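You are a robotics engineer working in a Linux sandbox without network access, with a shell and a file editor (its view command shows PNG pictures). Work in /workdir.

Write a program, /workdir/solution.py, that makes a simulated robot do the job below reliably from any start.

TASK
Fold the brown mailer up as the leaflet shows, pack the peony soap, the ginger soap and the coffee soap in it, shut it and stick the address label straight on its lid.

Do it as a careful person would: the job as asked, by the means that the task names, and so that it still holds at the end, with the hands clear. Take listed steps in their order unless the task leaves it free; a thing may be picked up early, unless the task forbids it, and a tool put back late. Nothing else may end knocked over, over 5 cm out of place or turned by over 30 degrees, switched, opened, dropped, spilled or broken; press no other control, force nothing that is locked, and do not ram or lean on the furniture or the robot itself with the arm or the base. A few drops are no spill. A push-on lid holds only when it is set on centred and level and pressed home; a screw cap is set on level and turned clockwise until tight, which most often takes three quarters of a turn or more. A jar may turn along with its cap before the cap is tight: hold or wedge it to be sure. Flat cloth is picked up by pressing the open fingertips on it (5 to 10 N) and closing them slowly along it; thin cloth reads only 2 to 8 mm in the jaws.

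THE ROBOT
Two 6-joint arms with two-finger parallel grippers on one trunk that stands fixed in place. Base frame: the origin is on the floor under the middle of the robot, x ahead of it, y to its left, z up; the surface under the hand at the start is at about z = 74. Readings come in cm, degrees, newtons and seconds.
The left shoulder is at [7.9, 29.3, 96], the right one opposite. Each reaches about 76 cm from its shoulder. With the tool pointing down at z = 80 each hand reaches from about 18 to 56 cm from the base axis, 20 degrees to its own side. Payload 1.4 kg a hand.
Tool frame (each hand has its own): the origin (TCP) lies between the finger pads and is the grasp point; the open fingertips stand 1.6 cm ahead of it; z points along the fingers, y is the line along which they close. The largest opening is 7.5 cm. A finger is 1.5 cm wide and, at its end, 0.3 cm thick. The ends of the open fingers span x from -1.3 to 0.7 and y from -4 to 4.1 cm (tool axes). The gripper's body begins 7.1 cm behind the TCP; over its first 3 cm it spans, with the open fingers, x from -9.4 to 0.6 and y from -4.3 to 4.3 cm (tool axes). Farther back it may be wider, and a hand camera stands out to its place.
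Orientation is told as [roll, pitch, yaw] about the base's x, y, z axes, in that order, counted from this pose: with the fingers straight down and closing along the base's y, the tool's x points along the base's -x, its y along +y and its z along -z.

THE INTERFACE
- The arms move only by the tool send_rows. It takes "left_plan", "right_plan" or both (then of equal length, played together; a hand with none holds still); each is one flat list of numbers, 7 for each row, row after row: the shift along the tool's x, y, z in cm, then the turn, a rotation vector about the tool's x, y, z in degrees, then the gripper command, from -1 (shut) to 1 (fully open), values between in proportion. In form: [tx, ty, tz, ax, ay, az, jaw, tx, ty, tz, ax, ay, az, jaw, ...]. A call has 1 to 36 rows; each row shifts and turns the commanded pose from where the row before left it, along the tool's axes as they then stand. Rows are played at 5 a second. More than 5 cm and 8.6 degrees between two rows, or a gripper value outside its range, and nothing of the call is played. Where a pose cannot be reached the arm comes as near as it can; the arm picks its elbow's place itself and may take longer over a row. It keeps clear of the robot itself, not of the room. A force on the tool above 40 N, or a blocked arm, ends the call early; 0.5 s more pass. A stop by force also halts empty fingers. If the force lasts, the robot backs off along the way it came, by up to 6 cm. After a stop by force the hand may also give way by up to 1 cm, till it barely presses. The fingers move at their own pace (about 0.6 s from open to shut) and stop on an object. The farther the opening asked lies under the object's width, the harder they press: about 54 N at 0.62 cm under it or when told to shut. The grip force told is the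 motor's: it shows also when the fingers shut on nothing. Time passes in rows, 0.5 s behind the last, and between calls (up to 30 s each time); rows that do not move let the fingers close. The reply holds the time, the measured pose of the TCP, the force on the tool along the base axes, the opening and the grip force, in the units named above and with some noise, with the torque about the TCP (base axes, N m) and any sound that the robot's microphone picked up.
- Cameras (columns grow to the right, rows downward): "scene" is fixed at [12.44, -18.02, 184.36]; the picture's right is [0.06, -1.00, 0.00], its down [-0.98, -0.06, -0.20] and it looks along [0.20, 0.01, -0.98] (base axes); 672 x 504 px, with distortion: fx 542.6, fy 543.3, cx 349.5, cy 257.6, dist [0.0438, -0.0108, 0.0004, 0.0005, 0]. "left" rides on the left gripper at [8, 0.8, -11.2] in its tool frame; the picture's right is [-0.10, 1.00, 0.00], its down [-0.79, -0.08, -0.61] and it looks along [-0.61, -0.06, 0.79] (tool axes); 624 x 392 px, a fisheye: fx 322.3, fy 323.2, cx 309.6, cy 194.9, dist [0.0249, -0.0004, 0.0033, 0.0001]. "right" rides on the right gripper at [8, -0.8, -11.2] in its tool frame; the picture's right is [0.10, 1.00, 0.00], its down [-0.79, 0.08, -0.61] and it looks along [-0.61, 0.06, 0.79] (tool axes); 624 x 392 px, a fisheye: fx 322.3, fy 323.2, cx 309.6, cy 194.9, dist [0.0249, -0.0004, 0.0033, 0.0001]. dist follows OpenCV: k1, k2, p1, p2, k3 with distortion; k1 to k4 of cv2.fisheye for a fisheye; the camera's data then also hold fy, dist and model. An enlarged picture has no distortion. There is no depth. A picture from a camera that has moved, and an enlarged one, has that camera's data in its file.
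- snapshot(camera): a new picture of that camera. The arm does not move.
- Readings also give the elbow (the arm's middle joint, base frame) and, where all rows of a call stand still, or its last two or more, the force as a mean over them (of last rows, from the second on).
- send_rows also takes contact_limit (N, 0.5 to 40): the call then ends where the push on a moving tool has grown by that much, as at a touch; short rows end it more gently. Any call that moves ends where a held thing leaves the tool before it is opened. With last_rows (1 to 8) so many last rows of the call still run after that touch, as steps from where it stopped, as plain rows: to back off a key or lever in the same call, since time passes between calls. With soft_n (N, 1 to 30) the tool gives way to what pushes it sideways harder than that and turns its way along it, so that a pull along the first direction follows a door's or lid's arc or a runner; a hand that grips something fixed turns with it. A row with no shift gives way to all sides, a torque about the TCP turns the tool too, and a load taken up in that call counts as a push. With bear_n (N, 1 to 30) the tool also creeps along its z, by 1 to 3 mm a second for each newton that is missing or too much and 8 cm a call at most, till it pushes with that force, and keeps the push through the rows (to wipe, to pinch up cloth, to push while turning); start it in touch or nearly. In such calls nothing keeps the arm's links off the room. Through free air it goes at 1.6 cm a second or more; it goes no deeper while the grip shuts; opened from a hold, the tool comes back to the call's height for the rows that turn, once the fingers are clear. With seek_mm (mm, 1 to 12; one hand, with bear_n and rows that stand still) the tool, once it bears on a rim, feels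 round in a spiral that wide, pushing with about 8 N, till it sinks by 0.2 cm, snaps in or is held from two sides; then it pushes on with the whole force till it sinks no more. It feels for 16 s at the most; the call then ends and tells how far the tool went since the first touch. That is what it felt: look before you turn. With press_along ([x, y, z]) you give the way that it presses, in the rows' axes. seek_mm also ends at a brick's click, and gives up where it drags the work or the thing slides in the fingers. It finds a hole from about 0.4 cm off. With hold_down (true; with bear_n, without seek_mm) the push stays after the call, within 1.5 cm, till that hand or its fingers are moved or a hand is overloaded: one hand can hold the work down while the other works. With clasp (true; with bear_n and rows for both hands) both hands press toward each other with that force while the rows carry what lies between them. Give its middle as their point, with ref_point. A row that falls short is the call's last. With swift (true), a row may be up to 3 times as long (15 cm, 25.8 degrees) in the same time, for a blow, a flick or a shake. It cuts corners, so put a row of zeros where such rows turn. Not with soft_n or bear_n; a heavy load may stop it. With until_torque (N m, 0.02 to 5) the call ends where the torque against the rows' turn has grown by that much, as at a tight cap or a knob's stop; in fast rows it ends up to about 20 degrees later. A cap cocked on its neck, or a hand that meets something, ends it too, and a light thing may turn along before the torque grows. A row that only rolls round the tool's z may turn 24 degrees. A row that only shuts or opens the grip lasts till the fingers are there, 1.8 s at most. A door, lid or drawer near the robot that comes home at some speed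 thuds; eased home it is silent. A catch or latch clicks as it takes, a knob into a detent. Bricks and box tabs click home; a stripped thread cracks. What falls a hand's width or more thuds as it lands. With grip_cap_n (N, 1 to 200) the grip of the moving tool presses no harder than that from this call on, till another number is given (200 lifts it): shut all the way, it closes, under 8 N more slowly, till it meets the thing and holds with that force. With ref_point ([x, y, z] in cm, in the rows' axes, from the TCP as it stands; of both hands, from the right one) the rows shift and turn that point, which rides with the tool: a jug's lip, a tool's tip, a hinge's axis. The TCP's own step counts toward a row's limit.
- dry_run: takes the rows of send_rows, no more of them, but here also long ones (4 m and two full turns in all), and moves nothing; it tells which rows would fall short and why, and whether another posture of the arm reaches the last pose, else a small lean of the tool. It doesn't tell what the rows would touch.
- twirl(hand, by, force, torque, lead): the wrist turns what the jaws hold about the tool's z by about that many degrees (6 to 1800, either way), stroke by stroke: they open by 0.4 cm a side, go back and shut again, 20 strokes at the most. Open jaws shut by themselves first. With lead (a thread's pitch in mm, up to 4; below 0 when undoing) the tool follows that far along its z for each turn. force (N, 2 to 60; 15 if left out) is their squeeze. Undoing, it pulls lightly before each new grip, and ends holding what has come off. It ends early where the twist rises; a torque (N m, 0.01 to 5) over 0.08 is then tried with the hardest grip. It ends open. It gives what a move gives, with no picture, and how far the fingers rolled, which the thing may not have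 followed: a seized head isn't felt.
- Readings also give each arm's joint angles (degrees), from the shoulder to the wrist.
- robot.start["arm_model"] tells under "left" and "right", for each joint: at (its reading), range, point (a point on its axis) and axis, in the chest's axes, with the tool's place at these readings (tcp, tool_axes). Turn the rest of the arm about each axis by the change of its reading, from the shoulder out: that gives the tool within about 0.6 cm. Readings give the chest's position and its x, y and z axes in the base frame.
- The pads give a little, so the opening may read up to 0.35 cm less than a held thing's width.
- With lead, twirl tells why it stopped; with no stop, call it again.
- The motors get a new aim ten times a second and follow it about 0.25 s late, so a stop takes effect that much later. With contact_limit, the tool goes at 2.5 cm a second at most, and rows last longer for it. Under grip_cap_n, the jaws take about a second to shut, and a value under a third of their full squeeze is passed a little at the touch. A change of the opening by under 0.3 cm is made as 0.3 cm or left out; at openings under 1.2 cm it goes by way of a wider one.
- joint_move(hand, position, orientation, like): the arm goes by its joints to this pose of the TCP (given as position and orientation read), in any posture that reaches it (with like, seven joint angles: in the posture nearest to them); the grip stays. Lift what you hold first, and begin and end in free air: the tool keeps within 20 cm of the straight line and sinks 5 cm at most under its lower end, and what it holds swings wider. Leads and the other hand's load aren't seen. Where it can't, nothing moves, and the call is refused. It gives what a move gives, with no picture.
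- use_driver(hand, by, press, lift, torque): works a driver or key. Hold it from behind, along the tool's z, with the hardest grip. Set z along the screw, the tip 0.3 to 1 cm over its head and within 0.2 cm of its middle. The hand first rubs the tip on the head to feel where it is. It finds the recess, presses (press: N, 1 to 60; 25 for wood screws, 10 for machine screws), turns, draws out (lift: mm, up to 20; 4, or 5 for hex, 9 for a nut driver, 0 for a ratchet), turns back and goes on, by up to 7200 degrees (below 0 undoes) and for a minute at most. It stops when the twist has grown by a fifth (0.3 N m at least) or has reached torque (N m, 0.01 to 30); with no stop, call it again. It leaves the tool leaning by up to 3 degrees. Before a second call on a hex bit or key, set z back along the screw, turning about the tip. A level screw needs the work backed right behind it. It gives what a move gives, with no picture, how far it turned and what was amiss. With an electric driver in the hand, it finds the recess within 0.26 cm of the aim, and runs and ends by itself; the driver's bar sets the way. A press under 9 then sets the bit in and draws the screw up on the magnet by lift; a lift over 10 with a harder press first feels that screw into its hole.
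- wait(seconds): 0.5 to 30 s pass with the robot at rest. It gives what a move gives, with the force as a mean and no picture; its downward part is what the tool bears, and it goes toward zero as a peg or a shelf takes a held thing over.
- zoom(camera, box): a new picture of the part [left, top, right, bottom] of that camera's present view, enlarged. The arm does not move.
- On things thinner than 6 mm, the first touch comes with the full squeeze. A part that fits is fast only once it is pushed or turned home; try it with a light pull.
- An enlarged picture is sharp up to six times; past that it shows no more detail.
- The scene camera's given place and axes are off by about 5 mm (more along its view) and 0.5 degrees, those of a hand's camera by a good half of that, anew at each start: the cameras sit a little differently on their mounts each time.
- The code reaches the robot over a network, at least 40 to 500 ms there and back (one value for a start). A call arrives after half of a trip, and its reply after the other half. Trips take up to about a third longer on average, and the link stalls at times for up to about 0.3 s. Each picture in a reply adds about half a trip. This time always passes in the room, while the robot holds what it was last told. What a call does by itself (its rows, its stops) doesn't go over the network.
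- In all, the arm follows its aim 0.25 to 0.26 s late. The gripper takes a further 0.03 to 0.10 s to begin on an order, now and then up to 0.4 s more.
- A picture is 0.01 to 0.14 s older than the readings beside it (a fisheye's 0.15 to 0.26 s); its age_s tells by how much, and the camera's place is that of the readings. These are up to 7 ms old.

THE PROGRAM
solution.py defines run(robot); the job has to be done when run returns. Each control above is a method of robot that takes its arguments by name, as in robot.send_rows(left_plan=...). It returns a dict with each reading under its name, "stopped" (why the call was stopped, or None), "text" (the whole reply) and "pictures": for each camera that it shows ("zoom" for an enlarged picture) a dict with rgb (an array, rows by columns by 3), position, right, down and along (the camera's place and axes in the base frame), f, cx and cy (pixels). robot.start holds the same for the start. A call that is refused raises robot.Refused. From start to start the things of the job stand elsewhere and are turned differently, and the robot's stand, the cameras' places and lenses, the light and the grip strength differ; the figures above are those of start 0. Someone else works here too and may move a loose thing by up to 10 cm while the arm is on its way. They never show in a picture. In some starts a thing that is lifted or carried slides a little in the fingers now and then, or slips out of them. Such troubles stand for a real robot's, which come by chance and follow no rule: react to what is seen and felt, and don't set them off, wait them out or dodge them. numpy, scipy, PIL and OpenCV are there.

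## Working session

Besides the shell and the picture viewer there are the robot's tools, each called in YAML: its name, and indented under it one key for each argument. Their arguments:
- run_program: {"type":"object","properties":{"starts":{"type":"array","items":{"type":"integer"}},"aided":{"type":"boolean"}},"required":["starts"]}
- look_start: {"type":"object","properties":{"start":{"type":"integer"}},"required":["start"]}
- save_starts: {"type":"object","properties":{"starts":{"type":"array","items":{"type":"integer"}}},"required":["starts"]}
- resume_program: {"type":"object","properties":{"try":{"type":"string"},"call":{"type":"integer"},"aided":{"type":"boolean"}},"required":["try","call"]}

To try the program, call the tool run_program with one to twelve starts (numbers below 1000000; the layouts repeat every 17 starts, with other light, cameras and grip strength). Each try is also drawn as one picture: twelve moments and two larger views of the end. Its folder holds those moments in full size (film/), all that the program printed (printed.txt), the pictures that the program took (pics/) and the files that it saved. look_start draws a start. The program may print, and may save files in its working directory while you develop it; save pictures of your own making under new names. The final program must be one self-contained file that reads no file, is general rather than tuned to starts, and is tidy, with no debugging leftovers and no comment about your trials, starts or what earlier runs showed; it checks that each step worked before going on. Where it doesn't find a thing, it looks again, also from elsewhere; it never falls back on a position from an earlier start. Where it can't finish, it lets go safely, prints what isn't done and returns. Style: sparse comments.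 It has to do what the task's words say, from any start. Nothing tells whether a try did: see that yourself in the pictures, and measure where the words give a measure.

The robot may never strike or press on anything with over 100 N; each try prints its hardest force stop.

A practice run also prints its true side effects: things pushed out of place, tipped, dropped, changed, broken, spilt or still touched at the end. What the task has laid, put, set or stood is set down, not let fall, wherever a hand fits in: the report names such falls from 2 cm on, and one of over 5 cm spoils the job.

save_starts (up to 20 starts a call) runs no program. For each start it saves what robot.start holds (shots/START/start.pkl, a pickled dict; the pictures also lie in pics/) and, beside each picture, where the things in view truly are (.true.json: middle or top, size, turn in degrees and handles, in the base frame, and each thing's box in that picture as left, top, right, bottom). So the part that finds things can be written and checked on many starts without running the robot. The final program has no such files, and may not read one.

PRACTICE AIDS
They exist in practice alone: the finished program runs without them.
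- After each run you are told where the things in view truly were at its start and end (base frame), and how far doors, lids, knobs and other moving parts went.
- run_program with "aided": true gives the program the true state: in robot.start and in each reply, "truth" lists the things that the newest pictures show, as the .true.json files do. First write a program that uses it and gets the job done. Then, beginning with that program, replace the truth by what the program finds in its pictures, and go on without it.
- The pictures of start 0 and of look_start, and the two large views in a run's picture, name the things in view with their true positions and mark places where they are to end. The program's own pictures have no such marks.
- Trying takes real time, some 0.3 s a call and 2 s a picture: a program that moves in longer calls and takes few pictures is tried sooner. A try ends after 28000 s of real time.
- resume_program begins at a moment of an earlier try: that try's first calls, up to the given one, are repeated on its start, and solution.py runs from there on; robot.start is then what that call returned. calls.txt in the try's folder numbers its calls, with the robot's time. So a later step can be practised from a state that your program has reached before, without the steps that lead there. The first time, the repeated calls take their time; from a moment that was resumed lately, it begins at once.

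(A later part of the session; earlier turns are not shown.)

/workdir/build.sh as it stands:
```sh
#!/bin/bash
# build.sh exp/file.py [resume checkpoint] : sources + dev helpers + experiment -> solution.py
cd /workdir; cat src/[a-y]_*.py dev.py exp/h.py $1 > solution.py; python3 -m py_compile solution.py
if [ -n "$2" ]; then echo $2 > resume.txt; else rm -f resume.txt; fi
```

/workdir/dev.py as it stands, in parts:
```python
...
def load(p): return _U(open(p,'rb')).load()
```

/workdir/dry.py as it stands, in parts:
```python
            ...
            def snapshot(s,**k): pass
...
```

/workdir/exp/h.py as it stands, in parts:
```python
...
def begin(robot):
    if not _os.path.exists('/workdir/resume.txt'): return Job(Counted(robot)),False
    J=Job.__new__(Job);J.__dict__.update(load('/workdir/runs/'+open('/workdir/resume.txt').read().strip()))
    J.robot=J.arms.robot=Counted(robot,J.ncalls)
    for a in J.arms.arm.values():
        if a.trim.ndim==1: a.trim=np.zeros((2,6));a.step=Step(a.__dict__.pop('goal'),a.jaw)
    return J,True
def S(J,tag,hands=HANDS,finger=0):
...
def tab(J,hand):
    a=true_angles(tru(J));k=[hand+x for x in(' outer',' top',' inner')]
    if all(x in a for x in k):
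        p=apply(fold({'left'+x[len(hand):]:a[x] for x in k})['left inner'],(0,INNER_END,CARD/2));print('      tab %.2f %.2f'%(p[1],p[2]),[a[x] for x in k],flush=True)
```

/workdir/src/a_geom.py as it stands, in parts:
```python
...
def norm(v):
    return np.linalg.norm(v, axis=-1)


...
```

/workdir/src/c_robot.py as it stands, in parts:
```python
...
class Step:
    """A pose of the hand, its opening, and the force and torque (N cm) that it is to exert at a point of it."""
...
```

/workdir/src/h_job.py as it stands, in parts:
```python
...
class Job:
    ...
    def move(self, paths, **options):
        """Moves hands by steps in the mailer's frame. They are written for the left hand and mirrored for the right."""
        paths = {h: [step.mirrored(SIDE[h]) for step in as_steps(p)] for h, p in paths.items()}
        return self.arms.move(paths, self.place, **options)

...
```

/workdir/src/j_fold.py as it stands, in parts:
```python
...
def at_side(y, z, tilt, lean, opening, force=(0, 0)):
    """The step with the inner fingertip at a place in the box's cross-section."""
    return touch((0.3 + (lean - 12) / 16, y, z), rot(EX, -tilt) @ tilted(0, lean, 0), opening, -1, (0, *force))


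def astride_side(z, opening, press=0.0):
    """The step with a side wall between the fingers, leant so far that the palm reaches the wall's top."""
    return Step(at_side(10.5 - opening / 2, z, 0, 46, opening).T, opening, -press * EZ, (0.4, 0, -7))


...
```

resume_program:
  try: "049_start10"
  call: 156
  aided: true

```text
start 10: the program crashed; ended at 337 s after 19 calls; force stops 0; side effects: parcel right back ear is still touched; parcel left side is still touched; parcel left inner is still touched; parcel right dust is still touched; parcel left roll is still touched; picture: runs/053_start10/film.png
truly, at the start (base frame, cm): brown mailer middle [37.3, -3.3, 74.1], turned -107.0 degrees; peony soap middle [35.1, 31.4, 75.0], turned -165.0 degrees; brown mailer inside top [37.7, -3.4, 74.3], turned -107.0 degrees; ginger soap middle [59.8, 26.1, 75.0], turned -124.0 degrees; coffee soap middle [49.0, 29.2, 75.0], turned -1.0 degrees; address label middle [38.6, -40.0, 81.6], turned -86.0 degrees; brown mailer right outer wall middle [33.2, -16.9, 74.1], turned to -0.0 degrees (shut 90.0, open 0.0); brown mailer front wall middle [28.4, -0.6, 74.1], turned to 0.0 degrees (shut 90.0, open 0.0); brown mailer right front ear middle [24.7, -13.2, 74.1], turned to -0.0 degrees (shut 90.0, open 0.0); brown mailer right wall top middle [32.1, -20.5, 74.1], turned to 0.0 degrees (shut 90.0, open 0.0); brown mailer back wall middle [46.2, -6.0, 74.1], turned to -0.0 degrees (shut 90.0, open 0.0); brown mailer right back ear middle [42.3, -18.5, 74.1], turned to 0.0 degrees (shut 90.0, open 0.0); brown mailer right inner wall middle [31.0, -24.0, 74.1], turned to 0.0 degrees (shut 90.0, open 0.0); brown mailer left front ear middle [32.3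, 11.9, 74.1], turned to -0.0 degrees (shut 90.0, open 0.0); brown mailer left outer wall middle [41.4, 10.3, 74.1], turned to -0.0 degrees (shut 90.0, open 0.0); brown mailer right lid wing middle [51.4, -20.3, 74.1], turned to 0.0 degrees (shut 90.0, open 0.0)
truly, at the end (base frame, cm): brown mailer middle [38.6, -1.7, 74.1], turned -95.0 degrees; peony soap middle [35.1, 31.4, 75.0], turned -165.0 degrees; brown mailer inside top [39.0, -1.8, 74.3], turned -95.0 degrees; ginger soap middle [59.8, 26.1, 75.0], turned -124.0 degrees; coffee soap middle [49.0, 29.2, 75.0], turned -1.0 degrees; address label middle [38.6, -40.0, 81.6], turned -86.0 degrees; brown mailer left outer wall middle [39.6, 9.1, 77.6], turned to 89.7 degrees (shut 90.0, open 0.0); brown mailer left inner wall middle [39.5, 8.2, 77.8], turned to 105.9 degrees (shut 90.0, open 0.0); brown mailer left back ear middle [43.0, 8.4, 77.5], turned to 89.5 degrees (shut 90.0, open 0.0); brown mailer right back ear middle [41.1, -12.6, 77.5], turned to 87.3 degrees (shut 90.0, open 0.0); brown mailer left wall top middle [39.6, 8.8, 81.1], turned to 70.0 degrees (shut 90.0, open 0.0); brown mailer left front ear middle [36.1, 9.0, 77.6], turned to 89.5 degrees (shut 90.0, open 0.0); brown mailer right front ear middle [34.3, -11.8, 77.6], turned to 92.0 degrees (shut 90.0, open 0.0); brown mailer right outer wall middle [37.4, -15.9, 74.2], turned to 0.7 degrees (shut 90.0, open 0.0); brown mailer right lid wing middle [44.5, -14.5, 86.7], turned to -2.0 degrees (shut 90.0, open 0.0); brown mailer right wall top middle [37.0, -19.6, 74.2], turned to -0.8 degrees (shut 90.0, open 0.0)
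truly, parts that move: brown mailer right outer wall turns from 90 (shut) to 0 (open) degrees: -0 at the start, -0 to 1 on the way, 0.7 at the end; brown mailer front wall turns from 90 (shut) to 0 (open) degrees: 0 at the start, 0 to 86.6 on the way, 86.6 at the end; brown mailer right front ear turns from 90 (shut) to 0 (open) degrees: -0 at the start, -0 to 92 on the way, 92 at the end; brown mailer right wall top turns from 90 (shut) to 0 (open) degrees: 0 at the start, -0.8 to 0 on the way, -0.8 at the end; brown mailer back wall turns from 90 (shut) to 0 (open) degrees: -0 at the start, -0 to 87 on the way, 87 at the end; brown mailer right back ear turns from 90 (shut) to 0 (open) degrees: 0 at the start, 0 to 90.2 on the way, 87.3 at the end; brown mailer right inner wall turns from 90 (shut) to 0 (open) degrees: 0 at the start, 0 to 26.4 on the way, 26.4 at the end; brown mailer left front ear turns from 90 (shut) to 0 (open) degrees: -0 at the start, -0 to 91 on the way, 89.5 at the end
 
  !! 162 |stopped in row 4 (left hand): the held thing left the tool; the commanded pose is now the measured one
roll l[3. 9.6 2.7] e[ 0.6 -0.3 0.7][-1. -2. -0.] x[ 1. -0. -7.] w1.2 g5 M[ 0.5 -0.2] -2 li122 lt54 
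== rolled call 163
squeeze l[ 2.7 10. 1.9] e[ 0.3 -0.1 0.2][ 0. -1. -0.] x[ 1. 0. -14.] w0.9 g9 M[ 0.5 -0.2] -2 li118 lt62 
      tab 10.15 0.84 [90.3, 62.2, 117.6]
press l[ 2.2 10.3 1.2] e[-0.2 0.2 -0.5][ 1. -0. -1.] x[ 2. 0. -20.] w0.9 g9 M[ 0.5 -0.2] -2  
      tab 10.15 0.83 [90.2, 63.5, 116.3]
release l[2.3 9.9 1.2] e[-0.1 0.1 -0.5][ 0. -0. 0.] x[ 2. 0. -21.] w1.4 g10 M[ 0.5 -0.2] -2 li104 lt71 
      tab 9.50 0.78 [90.0, 70.7, 103.6]
squeeze l[2.7 9.7 1.8] e[ 0.2 -0.1 0.1][-0. -1. 0.] x[ 1. 0. -14.] w1.3 g6 M[ 0.5 -0.2] -2 li106 
      tab 9.61 0.78 [90.0, 69.8, 105.5]
press l[ 2.3 10. 1.2] e[-0.2 0.2 -0.5][ 1. -0. 0.] x[ 2. 0. -22.] w1.3 g6 M[ 0.5 -0.2] -2  
      tab 9.62 0.78 [90.0, 69.9, 105.5]
release l[ 2.3 10. 1.2] e[-0.2 0.2 -0.5][ 1. -0. 0.] x[ 2. 0. -22.] w1.3 g6 M[ 0.5 -0.2] -2  
      tab 9.64 0.78 [89.9, 69.9, 105.6]
squeeze l[2.7 9.7 1.8] e[ 0.3 -0.1 0.1][-1. -1. 0.] x[ 1. 0. -13.] w1.3 g5 M[ 0.5 -0.2] -2  
      tab 9.65 0.78 [89.8, 70.0, 105.6]
press l[ 2.3 10.2 1.2] e[-0.1 0.3 -0.5][ 0. -0. 0.] x[ 2. 0. -22.] w1.3 g5 M[ 0.5 -0.2] -2  
      tab 9.66 0.78 [89.8, 70.1, 105.6]
release l[ 2.3 10.1 1.2] e[-0.1 0.3 -0.5][ 0. -0. 0.] x[ 2. 0. -22.] w1.3 g5 M[ 0.5 -0.2] -2  
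      tab 9.66 0.78 [89.7, 70.1, 105.6]
squeeze l[2.7 9.7 1.8] e[ 0.3 -0.2 0.1][-0. -1. 0.] x[ 1. 0. -13.] w1.3 g4 M[ 0.5 -0.2] -2  
      tab 9.67 0.78 [89.7, 69.9, 105.9]
press l[ 2.3 10.2 1.2] e[-0.1 0.3 -0.5][0. 0. 0.] x[ 1. 0. -22.] w1.3 g4 M[ 0.5 -0.2] -2  
      tab 9.68 0.78 [89.7, 70.0, 105.9]
release l[ 2.3 10.2 1.1] e[-0.1 0.3 -0.6][0. 0. 0.] x[ 1. 0. -22.] w1.3 g4 M[ 0.5 -0.2] -2  
      tab 9.68 0.78 [89.7, 70.0, 105.9]
Traceback (most recent call last):
  File "solution.py", line 1553, in run
    sides(J)
    ~~~~~^^^
  File "solution.py", line 1530, in sides
    roll_side(J,'left');ckpt(J,'rolled');lock_side(J,'left');ckpt(J,'left')
                                         ~~~~~~~~~^^^^^^^^^^
  File "solution.py", line 1280, in lock_side
    raise Failed(f"the {hand} side did not lock")
<run_path>.Failed: the left side did not lock
```

```bash
cd /workdir && cat > exp/e31.py <<'EOF'
def ast(opening,press,push,z=1.7):
    T=at_side(9.9,z,0,46,opening).T
    s=Step(T,opening,(0,-push-2,-press),(0.4,0,-7));s.load+=Step(T,force=(0,push,0),point=(0,0,.8)).load;return s
def run(robot):
    J,resumed=begin(robot);h='left'
    J.robot.snapshot(camera='scene');tab(J,h)
    for op,press,push in ((1.2,9,3),(1.6,13,6),(1.6,17,7),(1.6,21,7),(1.6,25,7),(1.6,28,7),(1.6,28,11)):
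        J.move({h:ast(op,press,push)},rest=2);S(J,f'p{press} {push}',[h],-1);tab(J,h)
EOF
./build.sh exp/e31.py 053_start10/ck_rolled.pkl
```

```text
(no output)
```

resume_program:
  try: "053_start10"
  call: 163
  aided: true

```text
start 10: the program ran to its end; ended at 324 s after 8 calls; force stops 0; side effects: parcel right back ear is still touched; parcel left inner is still touched; parcel right dust is still touched; parcel left roll is still touched; picture: runs/054_start10/film.png
truly, at the start (base frame, cm): brown mailer middle [37.3, -3.3, 74.1], turned -107.0 degrees; peony soap middle [35.1, 31.4, 75.0], turned -165.0 degrees; brown mailer inside top [37.7, -3.4, 74.3], turned -107.0 degrees; ginger soap middle [59.8, 26.1, 75.0], turned -124.0 degrees; coffee soap middle [49.0, 29.2, 75.0], turned -1.0 degrees; address label middle [38.6, -40.0, 81.6], turned -86.0 degrees; brown mailer right outer wall middle [33.2, -16.9, 74.1], turned to -0.0 degrees (shut 90.0, open 0.0); brown mailer front wall middle [28.4, -0.6, 74.1], turned to 0.0 degrees (shut 90.0, open 0.0); brown mailer right front ear middle [24.7, -13.2, 74.1], turned to -0.0 degrees (shut 90.0, open 0.0); brown mailer right wall top middle [32.1, -20.5, 74.1], turned to 0.0 degrees (shut 90.0, open 0.0); brown mailer back wall middle [46.2, -6.0, 74.1], turned to -0.0 degrees (shut 90.0, open 0.0); brown mailer right back ear middle [42.3, -18.5, 74.1], turned to 0.0 degrees (shut 90.0, open 0.0); brown mailer right inner wall middle [31.0, -24.0, 74.1], turned to 0.0 degrees (shut 90.0, open 0.0); brown mailer left front ear middle [32.3, 11.9, 74.1], turned to -0.0 degrees (shut 90.0, open 0.0); brown mailer left outer wall middle [41.4, 10.3, 74.1], turned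 to -0.0 degrees (shut 90.0, open 0.0); brown mailer right lid wing middle [51.4, -20.3, 74.1], turned to 0.0 degrees (shut 90.0, open 0.0)
truly, at the end (base frame, cm): brown mailer middle [38.6, -1.7, 74.1], turned -95.0 degrees; peony soap middle [35.1, 31.4, 75.0], turned -165.0 degrees; brown mailer inside top [39.0, -1.8, 74.3], turned -95.0 degrees; ginger soap middle [59.8, 26.1, 75.0], turned -124.0 degrees; coffee soap middle [49.0, 29.2, 75.0], turned -1.0 degrees; address label middle [38.6, -40.0, 81.6], turned -86.0 degrees; brown mailer left inner wall middle [39.5, 8.1, 77.8], turned to 101.0 degrees (shut 90.0, open 0.0); brown mailer left outer wall middle [39.6, 9.1, 77.6], turned to 89.4 degrees (shut 90.0, open 0.0); brown mailer left back ear middle [43.0, 8.4, 77.5], turned to 89.5 degrees (shut 90.0, open 0.0); brown mailer right back ear middle [41.1, -12.6, 77.5], turned to 87.4 degrees (shut 90.0, open 0.0); brown mailer left wall top middle [39.6, 8.8, 81.1], turned to 72.5 degrees (shut 90.0, open 0.0); brown mailer left front ear middle [36.1, 9.1, 77.6], turned to 89.5 degrees (shut 90.0, open 0.0); brown mailer right front ear middle [34.2, -11.8, 77.6], turned to 92.0 degrees (shut 90.0, open 0.0); brown mailer right outer wall middle [37.3, -15.9, 74.2], turned to 0.7 degrees (shut 90.0, open 0.0); brown mailer right lid wing middle [44.5, -14.5, 86.7], turned to -2.0 degrees (shut 90.0, open 0.0); brown mailer right wall top middle [37.0, -19.6, 74.2], turned to -0.8 degrees (shut 90.0, open 0.0)
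truly, parts that move: brown mailer right outer wall turns from 90 (shut) to 0 (open) degrees: -0 at the start, -0 to 1 on the way, 0.7 at the end; brown mailer front wall turns from 90 (shut) to 0 (open) degrees: 0 at the start, 0 to 86.6 on the way, 86.6 at the end; brown mailer right front ear turns from 90 (shut) to 0 (open) degrees: -0 at the start, -0 to 92 on the way, 92 at the end; brown mailer right wall top turns from 90 (shut) to 0 (open) degrees: 0 at the start, -0.8 to 0 on the way, -0.8 at the end; brown mailer back wall turns from 90 (shut) to 0 (open) degrees: -0 at the start, -0 to 87 on the way, 87 at the end; brown mailer right back ear turns from 90 (shut) to 0 (open) degrees: 0 at the start, 0 to 90.2 on the way, 87.4 at the end; brown mailer right inner wall turns from 90 (shut) to 0 (open) degrees: 0 at the start, 0 to 26.4 on the way, 26.4 at the end; brown mailer left front ear turns from 90 (shut) to 0 (open) degrees: -0 at the start, -0 to 91 on the way, 89.5 at the end
      tab 9.79 0.94 [90.4, 53.8, 122.3]
p9 3 l[2.9 9.7 2.1] e[ 0.5 -0.3 0.4][-1. -2. 0.] x[-1. -0. -6.] w1.1 g3 M[ 0.5 -0.2] -2 lbe90 lfe90 li121 lo90 lt56 rbe88 rfe92 rw-2 
      tab 9.87 0.92 [90.4, 55.8, 121.1]
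p13 6 l[2.9 9.4 2. ] e[ 0.5 -0.6 0.3][-1. -2. 0.] x[ 1. 1. -9.] w1.6 M[ 0.5 -0.2] -2 li112 lt60 
      tab 9.40 0.92 [89.8, 60.5, 112.5]
p17 7 l[2.8 9.5 1.9] e[ 0.3 -0.4 0.2][-1. -1. 1.] x[ 1. 2. -11.] w1.6 M[ 0.5 -0.2] -2 li109 lt64 
      tab 9.41 0.88 [89.7, 64.2, 109.0]
p21 7 l[2.6 9.7 1.7] e[ 0.1 -0.3 -0. ][-1. -1. 1.] x[ 1. 2. -14.] w1.6 M[ 0.5 -0.2] -2 li102 lt72 
      tab 9.41 0.79 [89.5, 71.6, 101.9]
p25 7 l[2.5 9.7 1.5] e[ 0.1 -0.2 -0.2][-1. -1. 1.] x[ 1. 2. -17.] w1.6 M[ 0.5 -0.2] -2  
      tab 9.41 0.79 [89.4, 72.4, 101.1]
p28 7 l[2.4 9.8 1.2] e[-0.1 -0.1 -0.5][-1. -1. 1.] x[ 1. 2. -18.] w1.6 M[ 0.5 -0.2] -2  
      tab 9.41 0.79 [89.4, 72.4, 101.1]
p28 11 l[2.4 9.9 1.2] e[-0. -0. -0.5][-1. -1. 2.] x[ -0. 3. -15.] w1.6 M[ 0.5 -0.2] -2  
      tab 9.41 0.79 [89.4, 72.5, 101.0]
```

```bash
cd /workdir && cat > exp/e31.py <<'EOF'
def run(robot):
    J,resumed=begin(robot);h='left'
    J.robot.snapshot(camera='scene');tab(J,h)
    def go(op,presses,cap=200,rest=2):
        J.move({h:[astride_side(1.7,op,p) for p in presses]},rest=rest,grip_cap_n=cap);S(J,f'p{presses[-1]} {op} f{norm(J.arms[h].force):.0f}',[h],-1);tab(J,h)
    go(1.5,(12,17,21))
    for k in range(2):
        go(.7,(21,),22,5)
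        go(.7,(26,30),22)
        go(1.03,(30,))
        go(1.4,(30,))
        if 'click' in J.arms.sounds: break
        go(1.4,(21,))
EOF
./build.sh exp/e31.py 053_start10/ck_rolled.pkl
```

```text
(no output)
```

resume_program:
  try: "053_start10"
  call: 163
  aided: true

```text
start 10: the program ran to its end; ended at 332 s after 12 calls; force stops 0; side effects: parcel right back ear is still touched; parcel left side is still touched; parcel right dust is still touched; parcel left roll is still touched; picture: runs/055_start10/film.png
truly, at the start (base frame, cm): brown mailer middle [37.3, -3.3, 74.1], turned -107.0 degrees; peony soap middle [35.1, 31.4, 75.0], turned -165.0 degrees; brown mailer inside top [37.7, -3.4, 74.3], turned -107.0 degrees; ginger soap middle [59.8, 26.1, 75.0], turned -124.0 degrees; coffee soap middle [49.0, 29.2, 75.0], turned -1.0 degrees; address label middle [38.6, -40.0, 81.6], turned -86.0 degrees; brown mailer right outer wall middle [33.2, -16.9, 74.1], turned to -0.0 degrees (shut 90.0, open 0.0); brown mailer front wall middle [28.4, -0.6, 74.1], turned to 0.0 degrees (shut 90.0, open 0.0); brown mailer right front ear middle [24.7, -13.2, 74.1], turned to -0.0 degrees (shut 90.0, open 0.0); brown mailer right wall top middle [32.1, -20.5, 74.1], turned to 0.0 degrees (shut 90.0, open 0.0); brown mailer back wall middle [46.2, -6.0, 74.1], turned to -0.0 degrees (shut 90.0, open 0.0); brown mailer right back ear middle [42.3, -18.5, 74.1], turned to 0.0 degrees (shut 90.0, open 0.0); brown mailer right inner wall middle [31.0, -24.0, 74.1], turned to 0.0 degrees (shut 90.0, open 0.0); brown mailer left front ear middle [32.3, 11.9, 74.1], turned to -0.0 degrees (shut 90.0, open 0.0); brown mailer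 left outer wall middle [41.4, 10.3, 74.1], turned to -0.0 degrees (shut 90.0, open 0.0); brown mailer right lid wing middle [51.4, -20.3, 74.1], turned to 0.0 degrees (shut 90.0, open 0.0)
truly, at the end (base frame, cm): brown mailer middle [38.6, -1.7, 74.1], turned -95.0 degrees; peony soap middle [35.1, 31.4, 75.0], turned -165.0 degrees; brown mailer inside top [39.0, -1.8, 74.3], turned -95.0 degrees; ginger soap middle [59.8, 26.1, 75.0], turned -124.0 degrees; coffee soap middle [49.0, 29.2, 75.0], turned -1.0 degrees; address label middle [38.6, -40.0, 81.6], turned -86.0 degrees; brown mailer left inner wall middle [39.5, 8.4, 77.8], turned to 109.0 degrees (shut 90.0, open 0.0); brown mailer left outer wall middle [39.6, 9.1, 77.6], turned to 89.8 degrees (shut 90.0, open 0.0); brown mailer right back ear middle [41.1, -12.6, 77.5], turned to 87.3 degrees (shut 90.0, open 0.0); brown mailer left back ear middle [43.0, 8.4, 77.5], turned to 89.6 degrees (shut 90.0, open 0.0); brown mailer left wall top middle [39.6, 8.7, 81.1], turned to 69.7 degrees (shut 90.0, open 0.0); brown mailer left front ear middle [36.1, 9.0, 77.6], turned to 89.6 degrees (shut 90.0, open 0.0); brown mailer right front ear middle [34.3, -11.8, 77.6], turned to 92.0 degrees (shut 90.0, open 0.0); brown mailer right outer wall middle [37.4, -15.9, 74.2], turned to 0.7 degrees (shut 90.0, open 0.0); brown mailer right lid wing middle [44.5, -14.5, 86.7], turned to -2.0 degrees (shut 90.0, open 0.0); brown mailer right wall top middle [37.0, -19.6, 74.2], turned to -0.8 degrees (shut 90.0, open 0.0)
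truly, parts that move: brown mailer right outer wall turns from 90 (shut) to 0 (open) degrees: -0 at the start, -0 to 0.7 on the way, 0.7 at the end; brown mailer front wall turns from 90 (shut) to 0 (open) degrees: 0 at the start, 0 to 0 on the way, 0 at the end; brown mailer right front ear turns from 90 (shut) to 0 (open) degrees: -0 at the start, -0 to 92 on the way, 92 at the end; brown mailer right wall top turns from 90 (shut) to 0 (open) degrees: 0 at the start, -0.8 to 0 on the way, -0.8 at the end; brown mailer back wall turns from 90 (shut) to 0 (open) degrees: -0 at the start, -0 to -0 on the way, -0 at the end; brown mailer right back ear turns from 90 (shut) to 0 (open) degrees: 0 at the start, 0 to 87.6 on the way, 87.3 at the end; brown mailer right inner wall turns from 90 (shut) to 0 (open) degrees: 0 at the start, 0 to 0 on the way, 0 at the end; brown mailer left front ear turns from 90 (shut) to 0 (open) degrees: -0 at the start, -0 to 90 on the way, 89.6 at the end
      tab 9.79 0.94 [90.4, 53.8, 122.3]
p21 1.5 f24 l[2.3 9.7 1.6] e[-0.1 -0.1 -0.1][-0. -0. -0.] x[ 2. 0. -16.] w1.4 M[ 0.5 -0.2] -2 lbe90 lfe90 li104 lo90 lt71 rbe88 rfe92 rw-2 
      tab 9.54 0.78 [89.6, 71.0, 103.7]
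p21 0.7 f26 l[2.3 9.9 1.5] e[-0.2 -0. -0.2][-0. -0. -0.] x[ 2. 0. -16.] w1.2 g19 M[ 0.5 -0.2] -2 li106 lt69 
      tab 9.63 0.78 [90.3, 69.4, 106.1]
p30 0.7 f30 l[ 2. 10.1 1.1] e[-0.4 0.2 -0.6][ 0. 1. -0.] x[ 2. 1. -21.] w1.2 g18 M[ 0.5 -0.2] -2  
      tab 9.66 0.78 [90.3, 69.3, 106.4]
p30 1.03 f30 l[ 2. 10.1 1.1] e[-0.4 0.2 -0.6][ 0. 1. -0.] x[ 2. 1. -21.] w1.2 g17 M[ 0.5 -0.2] -2  
      tab 9.68 0.78 [90.3, 69.2, 106.7]
p30 1.4 f27 l[2. 9.9 1.1] e[-0.4 0.2 -0.6][ 0. 1. -0.] x[ 2. 1. -21.] w1.5 M[ 0.5 -0.2] -2  
      tab 9.69 0.78 [89.6, 70.5, 105.5]
p21 1.4 f13 l[2.6 9.5 1.8] e[ 0.2 -0.2 0.1][-1. -0. 0.] x[ 1. 1. -13.] w1.5 M[ 0.5 -0.2] -2  
      tab 9.69 0.78 [89.6, 70.3, 105.7]
p21 0.7 f12 l[ 2.6 10. 1.8] e[ 0.1 -0. 0.1][ 0. -0. -0.] x[ 2. 0. -14.] w0.9 g21 M[ 0.5 -0.2] -2 li110 
      tab 10.15 0.75 [90.1, 70.6, 109.5]
p30 0.7 f28 l[ 2. 10.5 1.1] e[-0.4 0.4 -0.6][ 1. 1. -1.] x[ 2. 0. -21.] w0.9 g20 M[ 0.5 -0.2] -2 lt72 
      tab 10.15 0.74 [89.9, 71.6, 108.5]
p30 1.03 f29 l[ 2. 10.3 1.1] e[-0.4 0.4 -0.6][ 1. 1. -0.] x[ 2. 0. -21.] w1.1 g4 M[ 0.5 -0.2] -2 lt69 
      tab 10.00 0.77 [90.1, 69.1, 109.6]
p30 1.4 f29 l[ 2.1 10.1 1.1] e[-0.4 0.3 -0.6][0. 1. 0.] x[ 2. 0. -21.] w1.4 M[ 0.5 -0.2] -2  
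      tab 10.01 0.77 [89.8, 69.8, 109.0]
p21 1.4 f16 l[2.7 9.6 1.8] e[ 0.2 -0.2 0.1][-1. -1. 0.] x[ 1. 0. -13.] w1.4 M[ 0.5 -0.2] -2  
      tab 10.00 0.77 [89.8, 69.7, 109.0]
```

```bash
cd /workdir && cat > exp/e31.py <<'EOF'
def run(robot):
    J,resumed=begin(robot);h='left'
    J.robot.snapshot(camera='scene');tab(J,h)
    def go(op,presses,cap=200,rest=2,pitch=None):
        st=[astride_side(1.7,op,p) for p in presses]
        if pitch:
            st=[astride_side(1.7,op,presses[0]) for p in pitch]
            for s,p in zip(st,pitch): s.load[4]+=p
        J.move({h:st},rest=rest,grip_cap_n=cap);S(J,f'p{presses[-1]} {op} c{cap} f{norm(J.arms[h].force):.0f}',[h],-1);tab(J,h)
    go(.7,(8,),12,5)
    go(.7,(14,20,25,29),1)
    go(.7,(29,),1,8)
    go(.7,(29,),1,1,[50,100,100,50,0,-50,-100,-100,-50,0])
    go(.7,(29,),1,1,[50,100,100,50,0,-50,-100,-100,-50,0])
    go(1.03,(29,))
    go(1.4,(29,))
EOF
./build.sh exp/e31.py 053_start10/ck_rolled.pkl
```

```text
(no output)
```

resume_program:
  try: "053_start10"
  call: 163
  aided: true

```text
start 10: the program ran to its end; ended at 332 s after 9 calls; force stops 1, the hardest at 40 N; side effects: parcel right back ear is still touched; parcel right dust is still touched; parcel left roll is still touched; picture: runs/056_start10/film.png
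truly, at the start (base frame, cm): brown mailer middle [37.3, -3.3, 74.1], turned -107.0 degrees; peony soap middle [35.1, 31.4, 75.0], turned -165.0 degrees; brown mailer inside top [37.7, -3.4, 74.3], turned -107.0 degrees; ginger soap middle [59.8, 26.1, 75.0], turned -124.0 degrees; coffee soap middle [49.0, 29.2, 75.0], turned -1.0 degrees; address label middle [38.6, -40.0, 81.6], turned -86.0 degrees; brown mailer right outer wall middle [33.2, -16.9, 74.1], turned to -0.0 degrees (shut 90.0, open 0.0); brown mailer front wall middle [28.4, -0.6, 74.1], turned to 0.0 degrees (shut 90.0, open 0.0); brown mailer right front ear middle [24.7, -13.2, 74.1], turned to -0.0 degrees (shut 90.0, open 0.0); brown mailer right wall top middle [32.1, -20.5, 74.1], turned to 0.0 degrees (shut 90.0, open 0.0); brown mailer back wall middle [46.2, -6.0, 74.1], turned to -0.0 degrees (shut 90.0, open 0.0); brown mailer right back ear middle [42.3, -18.5, 74.1], turned to 0.0 degrees (shut 90.0, open 0.0); brown mailer right inner wall middle [31.0, -24.0, 74.1], turned to 0.0 degrees (shut 90.0, open 0.0); brown mailer left front ear middle [32.3, 11.9, 74.1], turned to -0.0 degrees (shut 90.0, open 0.0); brown mailer left outer wall middle [41.4, 10.3, 74.1], turned to -0.0 degrees (shut 90.0, open 0.0); brown mailer right lid wing middle [51.4, -20.3, 74.1], turned to 0.0 degrees (shut 90.0, open 0.0)
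truly, at the end (base frame, cm): brown mailer middle [38.7, -1.7, 74.1], turned -95.0 degrees; peony soap middle [35.1, 31.4, 75.0], turned -165.0 degrees; brown mailer inside top [39.1, -1.8, 74.3], turned -95.0 degrees; ginger soap middle [59.8, 26.1, 75.0], turned -124.0 degrees; coffee soap middle [49.0, 29.2, 75.0], turned -1.0 degrees; address label middle [38.6, -40.0, 81.6], turned -86.0 degrees; brown mailer left outer wall middle [39.6, 9.1, 77.6], turned to 89.7 degrees (shut 90.0, open 0.0); brown mailer left inner wall middle [39.5, 8.2, 77.8], turned to 106.4 degrees (shut 90.0, open 0.0); brown mailer right back ear middle [41.1, -12.6, 77.5], turned to 87.4 degrees (shut 90.0, open 0.0); brown mailer left back ear middle [43.0, 8.4, 77.5], turned to 89.5 degrees (shut 90.0, open 0.0); brown mailer left wall top middle [39.6, 8.8, 81.1], turned to 70.3 degrees (shut 90.0, open 0.0); brown mailer left front ear middle [36.2, 9.0, 77.6], turned to 89.5 degrees (shut 90.0, open 0.0); brown mailer right front ear middle [34.3, -11.8, 77.6], turned to 92.0 degrees (shut 90.0, open 0.0); brown mailer right outer wall middle [37.4, -15.9, 74.2], turned to 0.7 degrees (shut 90.0, open 0.0); brown mailer right lid wing middle [44.5, -14.5, 86.7], turned to -2.0 degrees (shut 90.0, open 0.0); brown mailer right wall top middle [37.0, -19.6, 74.2], turned to -0.8 degrees (shut 90.0, open 0.0)
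truly, parts that move: brown mailer right outer wall turns from 90 (shut) to 0 (open) degrees: -0 at the start, -0 to 0.7 on the way, 0.7 at the end; brown mailer front wall turns from 90 (shut) to 0 (open) degrees: 0 at the start, 0 to 0 on the way, 0 at the end; brown mailer right front ear turns from 90 (shut) to 0 (open) degrees: -0 at the start, -0 to 92 on the way, 92 at the end; brown mailer right wall top turns from 90 (shut) to 0 (open) degrees: 0 at the start, -0.8 to 0 on the way, -0.8 at the end; brown mailer back wall turns from 90 (shut) to 0 (open) degrees: -0 at the start, -0 to -0 on the way, -0 at the end; brown mailer right back ear turns from 90 (shut) to 0 (open) degrees: 0 at the start, 0 to 87.6 on the way, 87.4 at the end; brown mailer right inner wall turns from 90 (shut) to 0 (open) degrees: 0 at the start, 0 to 0 on the way, 0 at the end; brown mailer left front ear turns from 90 (shut) to 0 (open) degrees: -0 at the start, -0 to 90 on the way, 89.5 at the end
      tab 9.79 0.94 [90.4, 53.8, 122.3]
p8 0.7 c12 f15 l[3. 9.9 2.5] e[ 0.6 -0.2 0.8][-0. -2. -0.] x[ 2. -0. -9.] w0.9 g12 M[ 0.5 -0.2] -2 lbe90 lfe90 li120 lo90 lt60 rbe88 rfe92 rw-2 
      tab 10.13 0.87 [90.4, 59.7, 119.8]
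p29 0.7 c1 f29 l[ 2.4 10.4 1.7] e[-0. 0.4 -0. ][ 1. -1. -1.] x[ 3. -0. -23.] w0.9 g38 M[ 0.5 -0.2] -2  
      tab 10.15 0.86 [90.4, 60.2, 119.5]
p29 0.7 c1 f29 l[ 2.4 10.4 1.7] e[-0. 0.3 -0. ][ 1. -1. -1.] x[ 3. -0. -23.] w0.9 g38 M[ 0.5 -0.2] -2  
      tab 10.15 0.86 [90.4, 60.3, 119.4]
p29 0.7 c1 f29 l[ 2.4 10.4 1.7] e[-0. 0.3 -0. ][ 2. -2. -1.] x[ 4. -0. -26.] w0.9 g38 M[ 0.5 -0.2] -2  
      tab 10.14 0.86 [90.4, 60.3, 119.3]
p29 0.7 c1 f27 l[ 2.4 10.4 1.7] e[-0. 0.3 -0. ][ 2. -2. -1.] x[ 4. -0. -26.] w0.9 g38 M[ 0.5 -0.2] -2  
      tab 10.15 0.86 [90.4, 60.5, 119.2]
  !! 170 |stopped in row 2 (left hand): the force on the tool passed its limit at 40 N (the readings are from after the stop); the commanded pose is now the measured one
p29 1.03 c200 f5 l[2.8 9.6 2.1] e[0. 0. 0.1][ 0. -0. -0.] x[-0. 0. -0.] w1.4 M[ 0.6 -0.2] -2 li108 lt69 
      tab 9.72 0.79 [90.0, 68.6, 107.6]
p29 1.4 c200 f31 l[ 2.1 10.1 1.1] e[-0.3 0.2 -0.6][ 0. -0. -0.] x[ 2. 1. -22.] w1.4 M[ 0.6 -0.2] -2 lt70 
      tab 9.77 0.77 [89.7, 70.3, 106.4]
```

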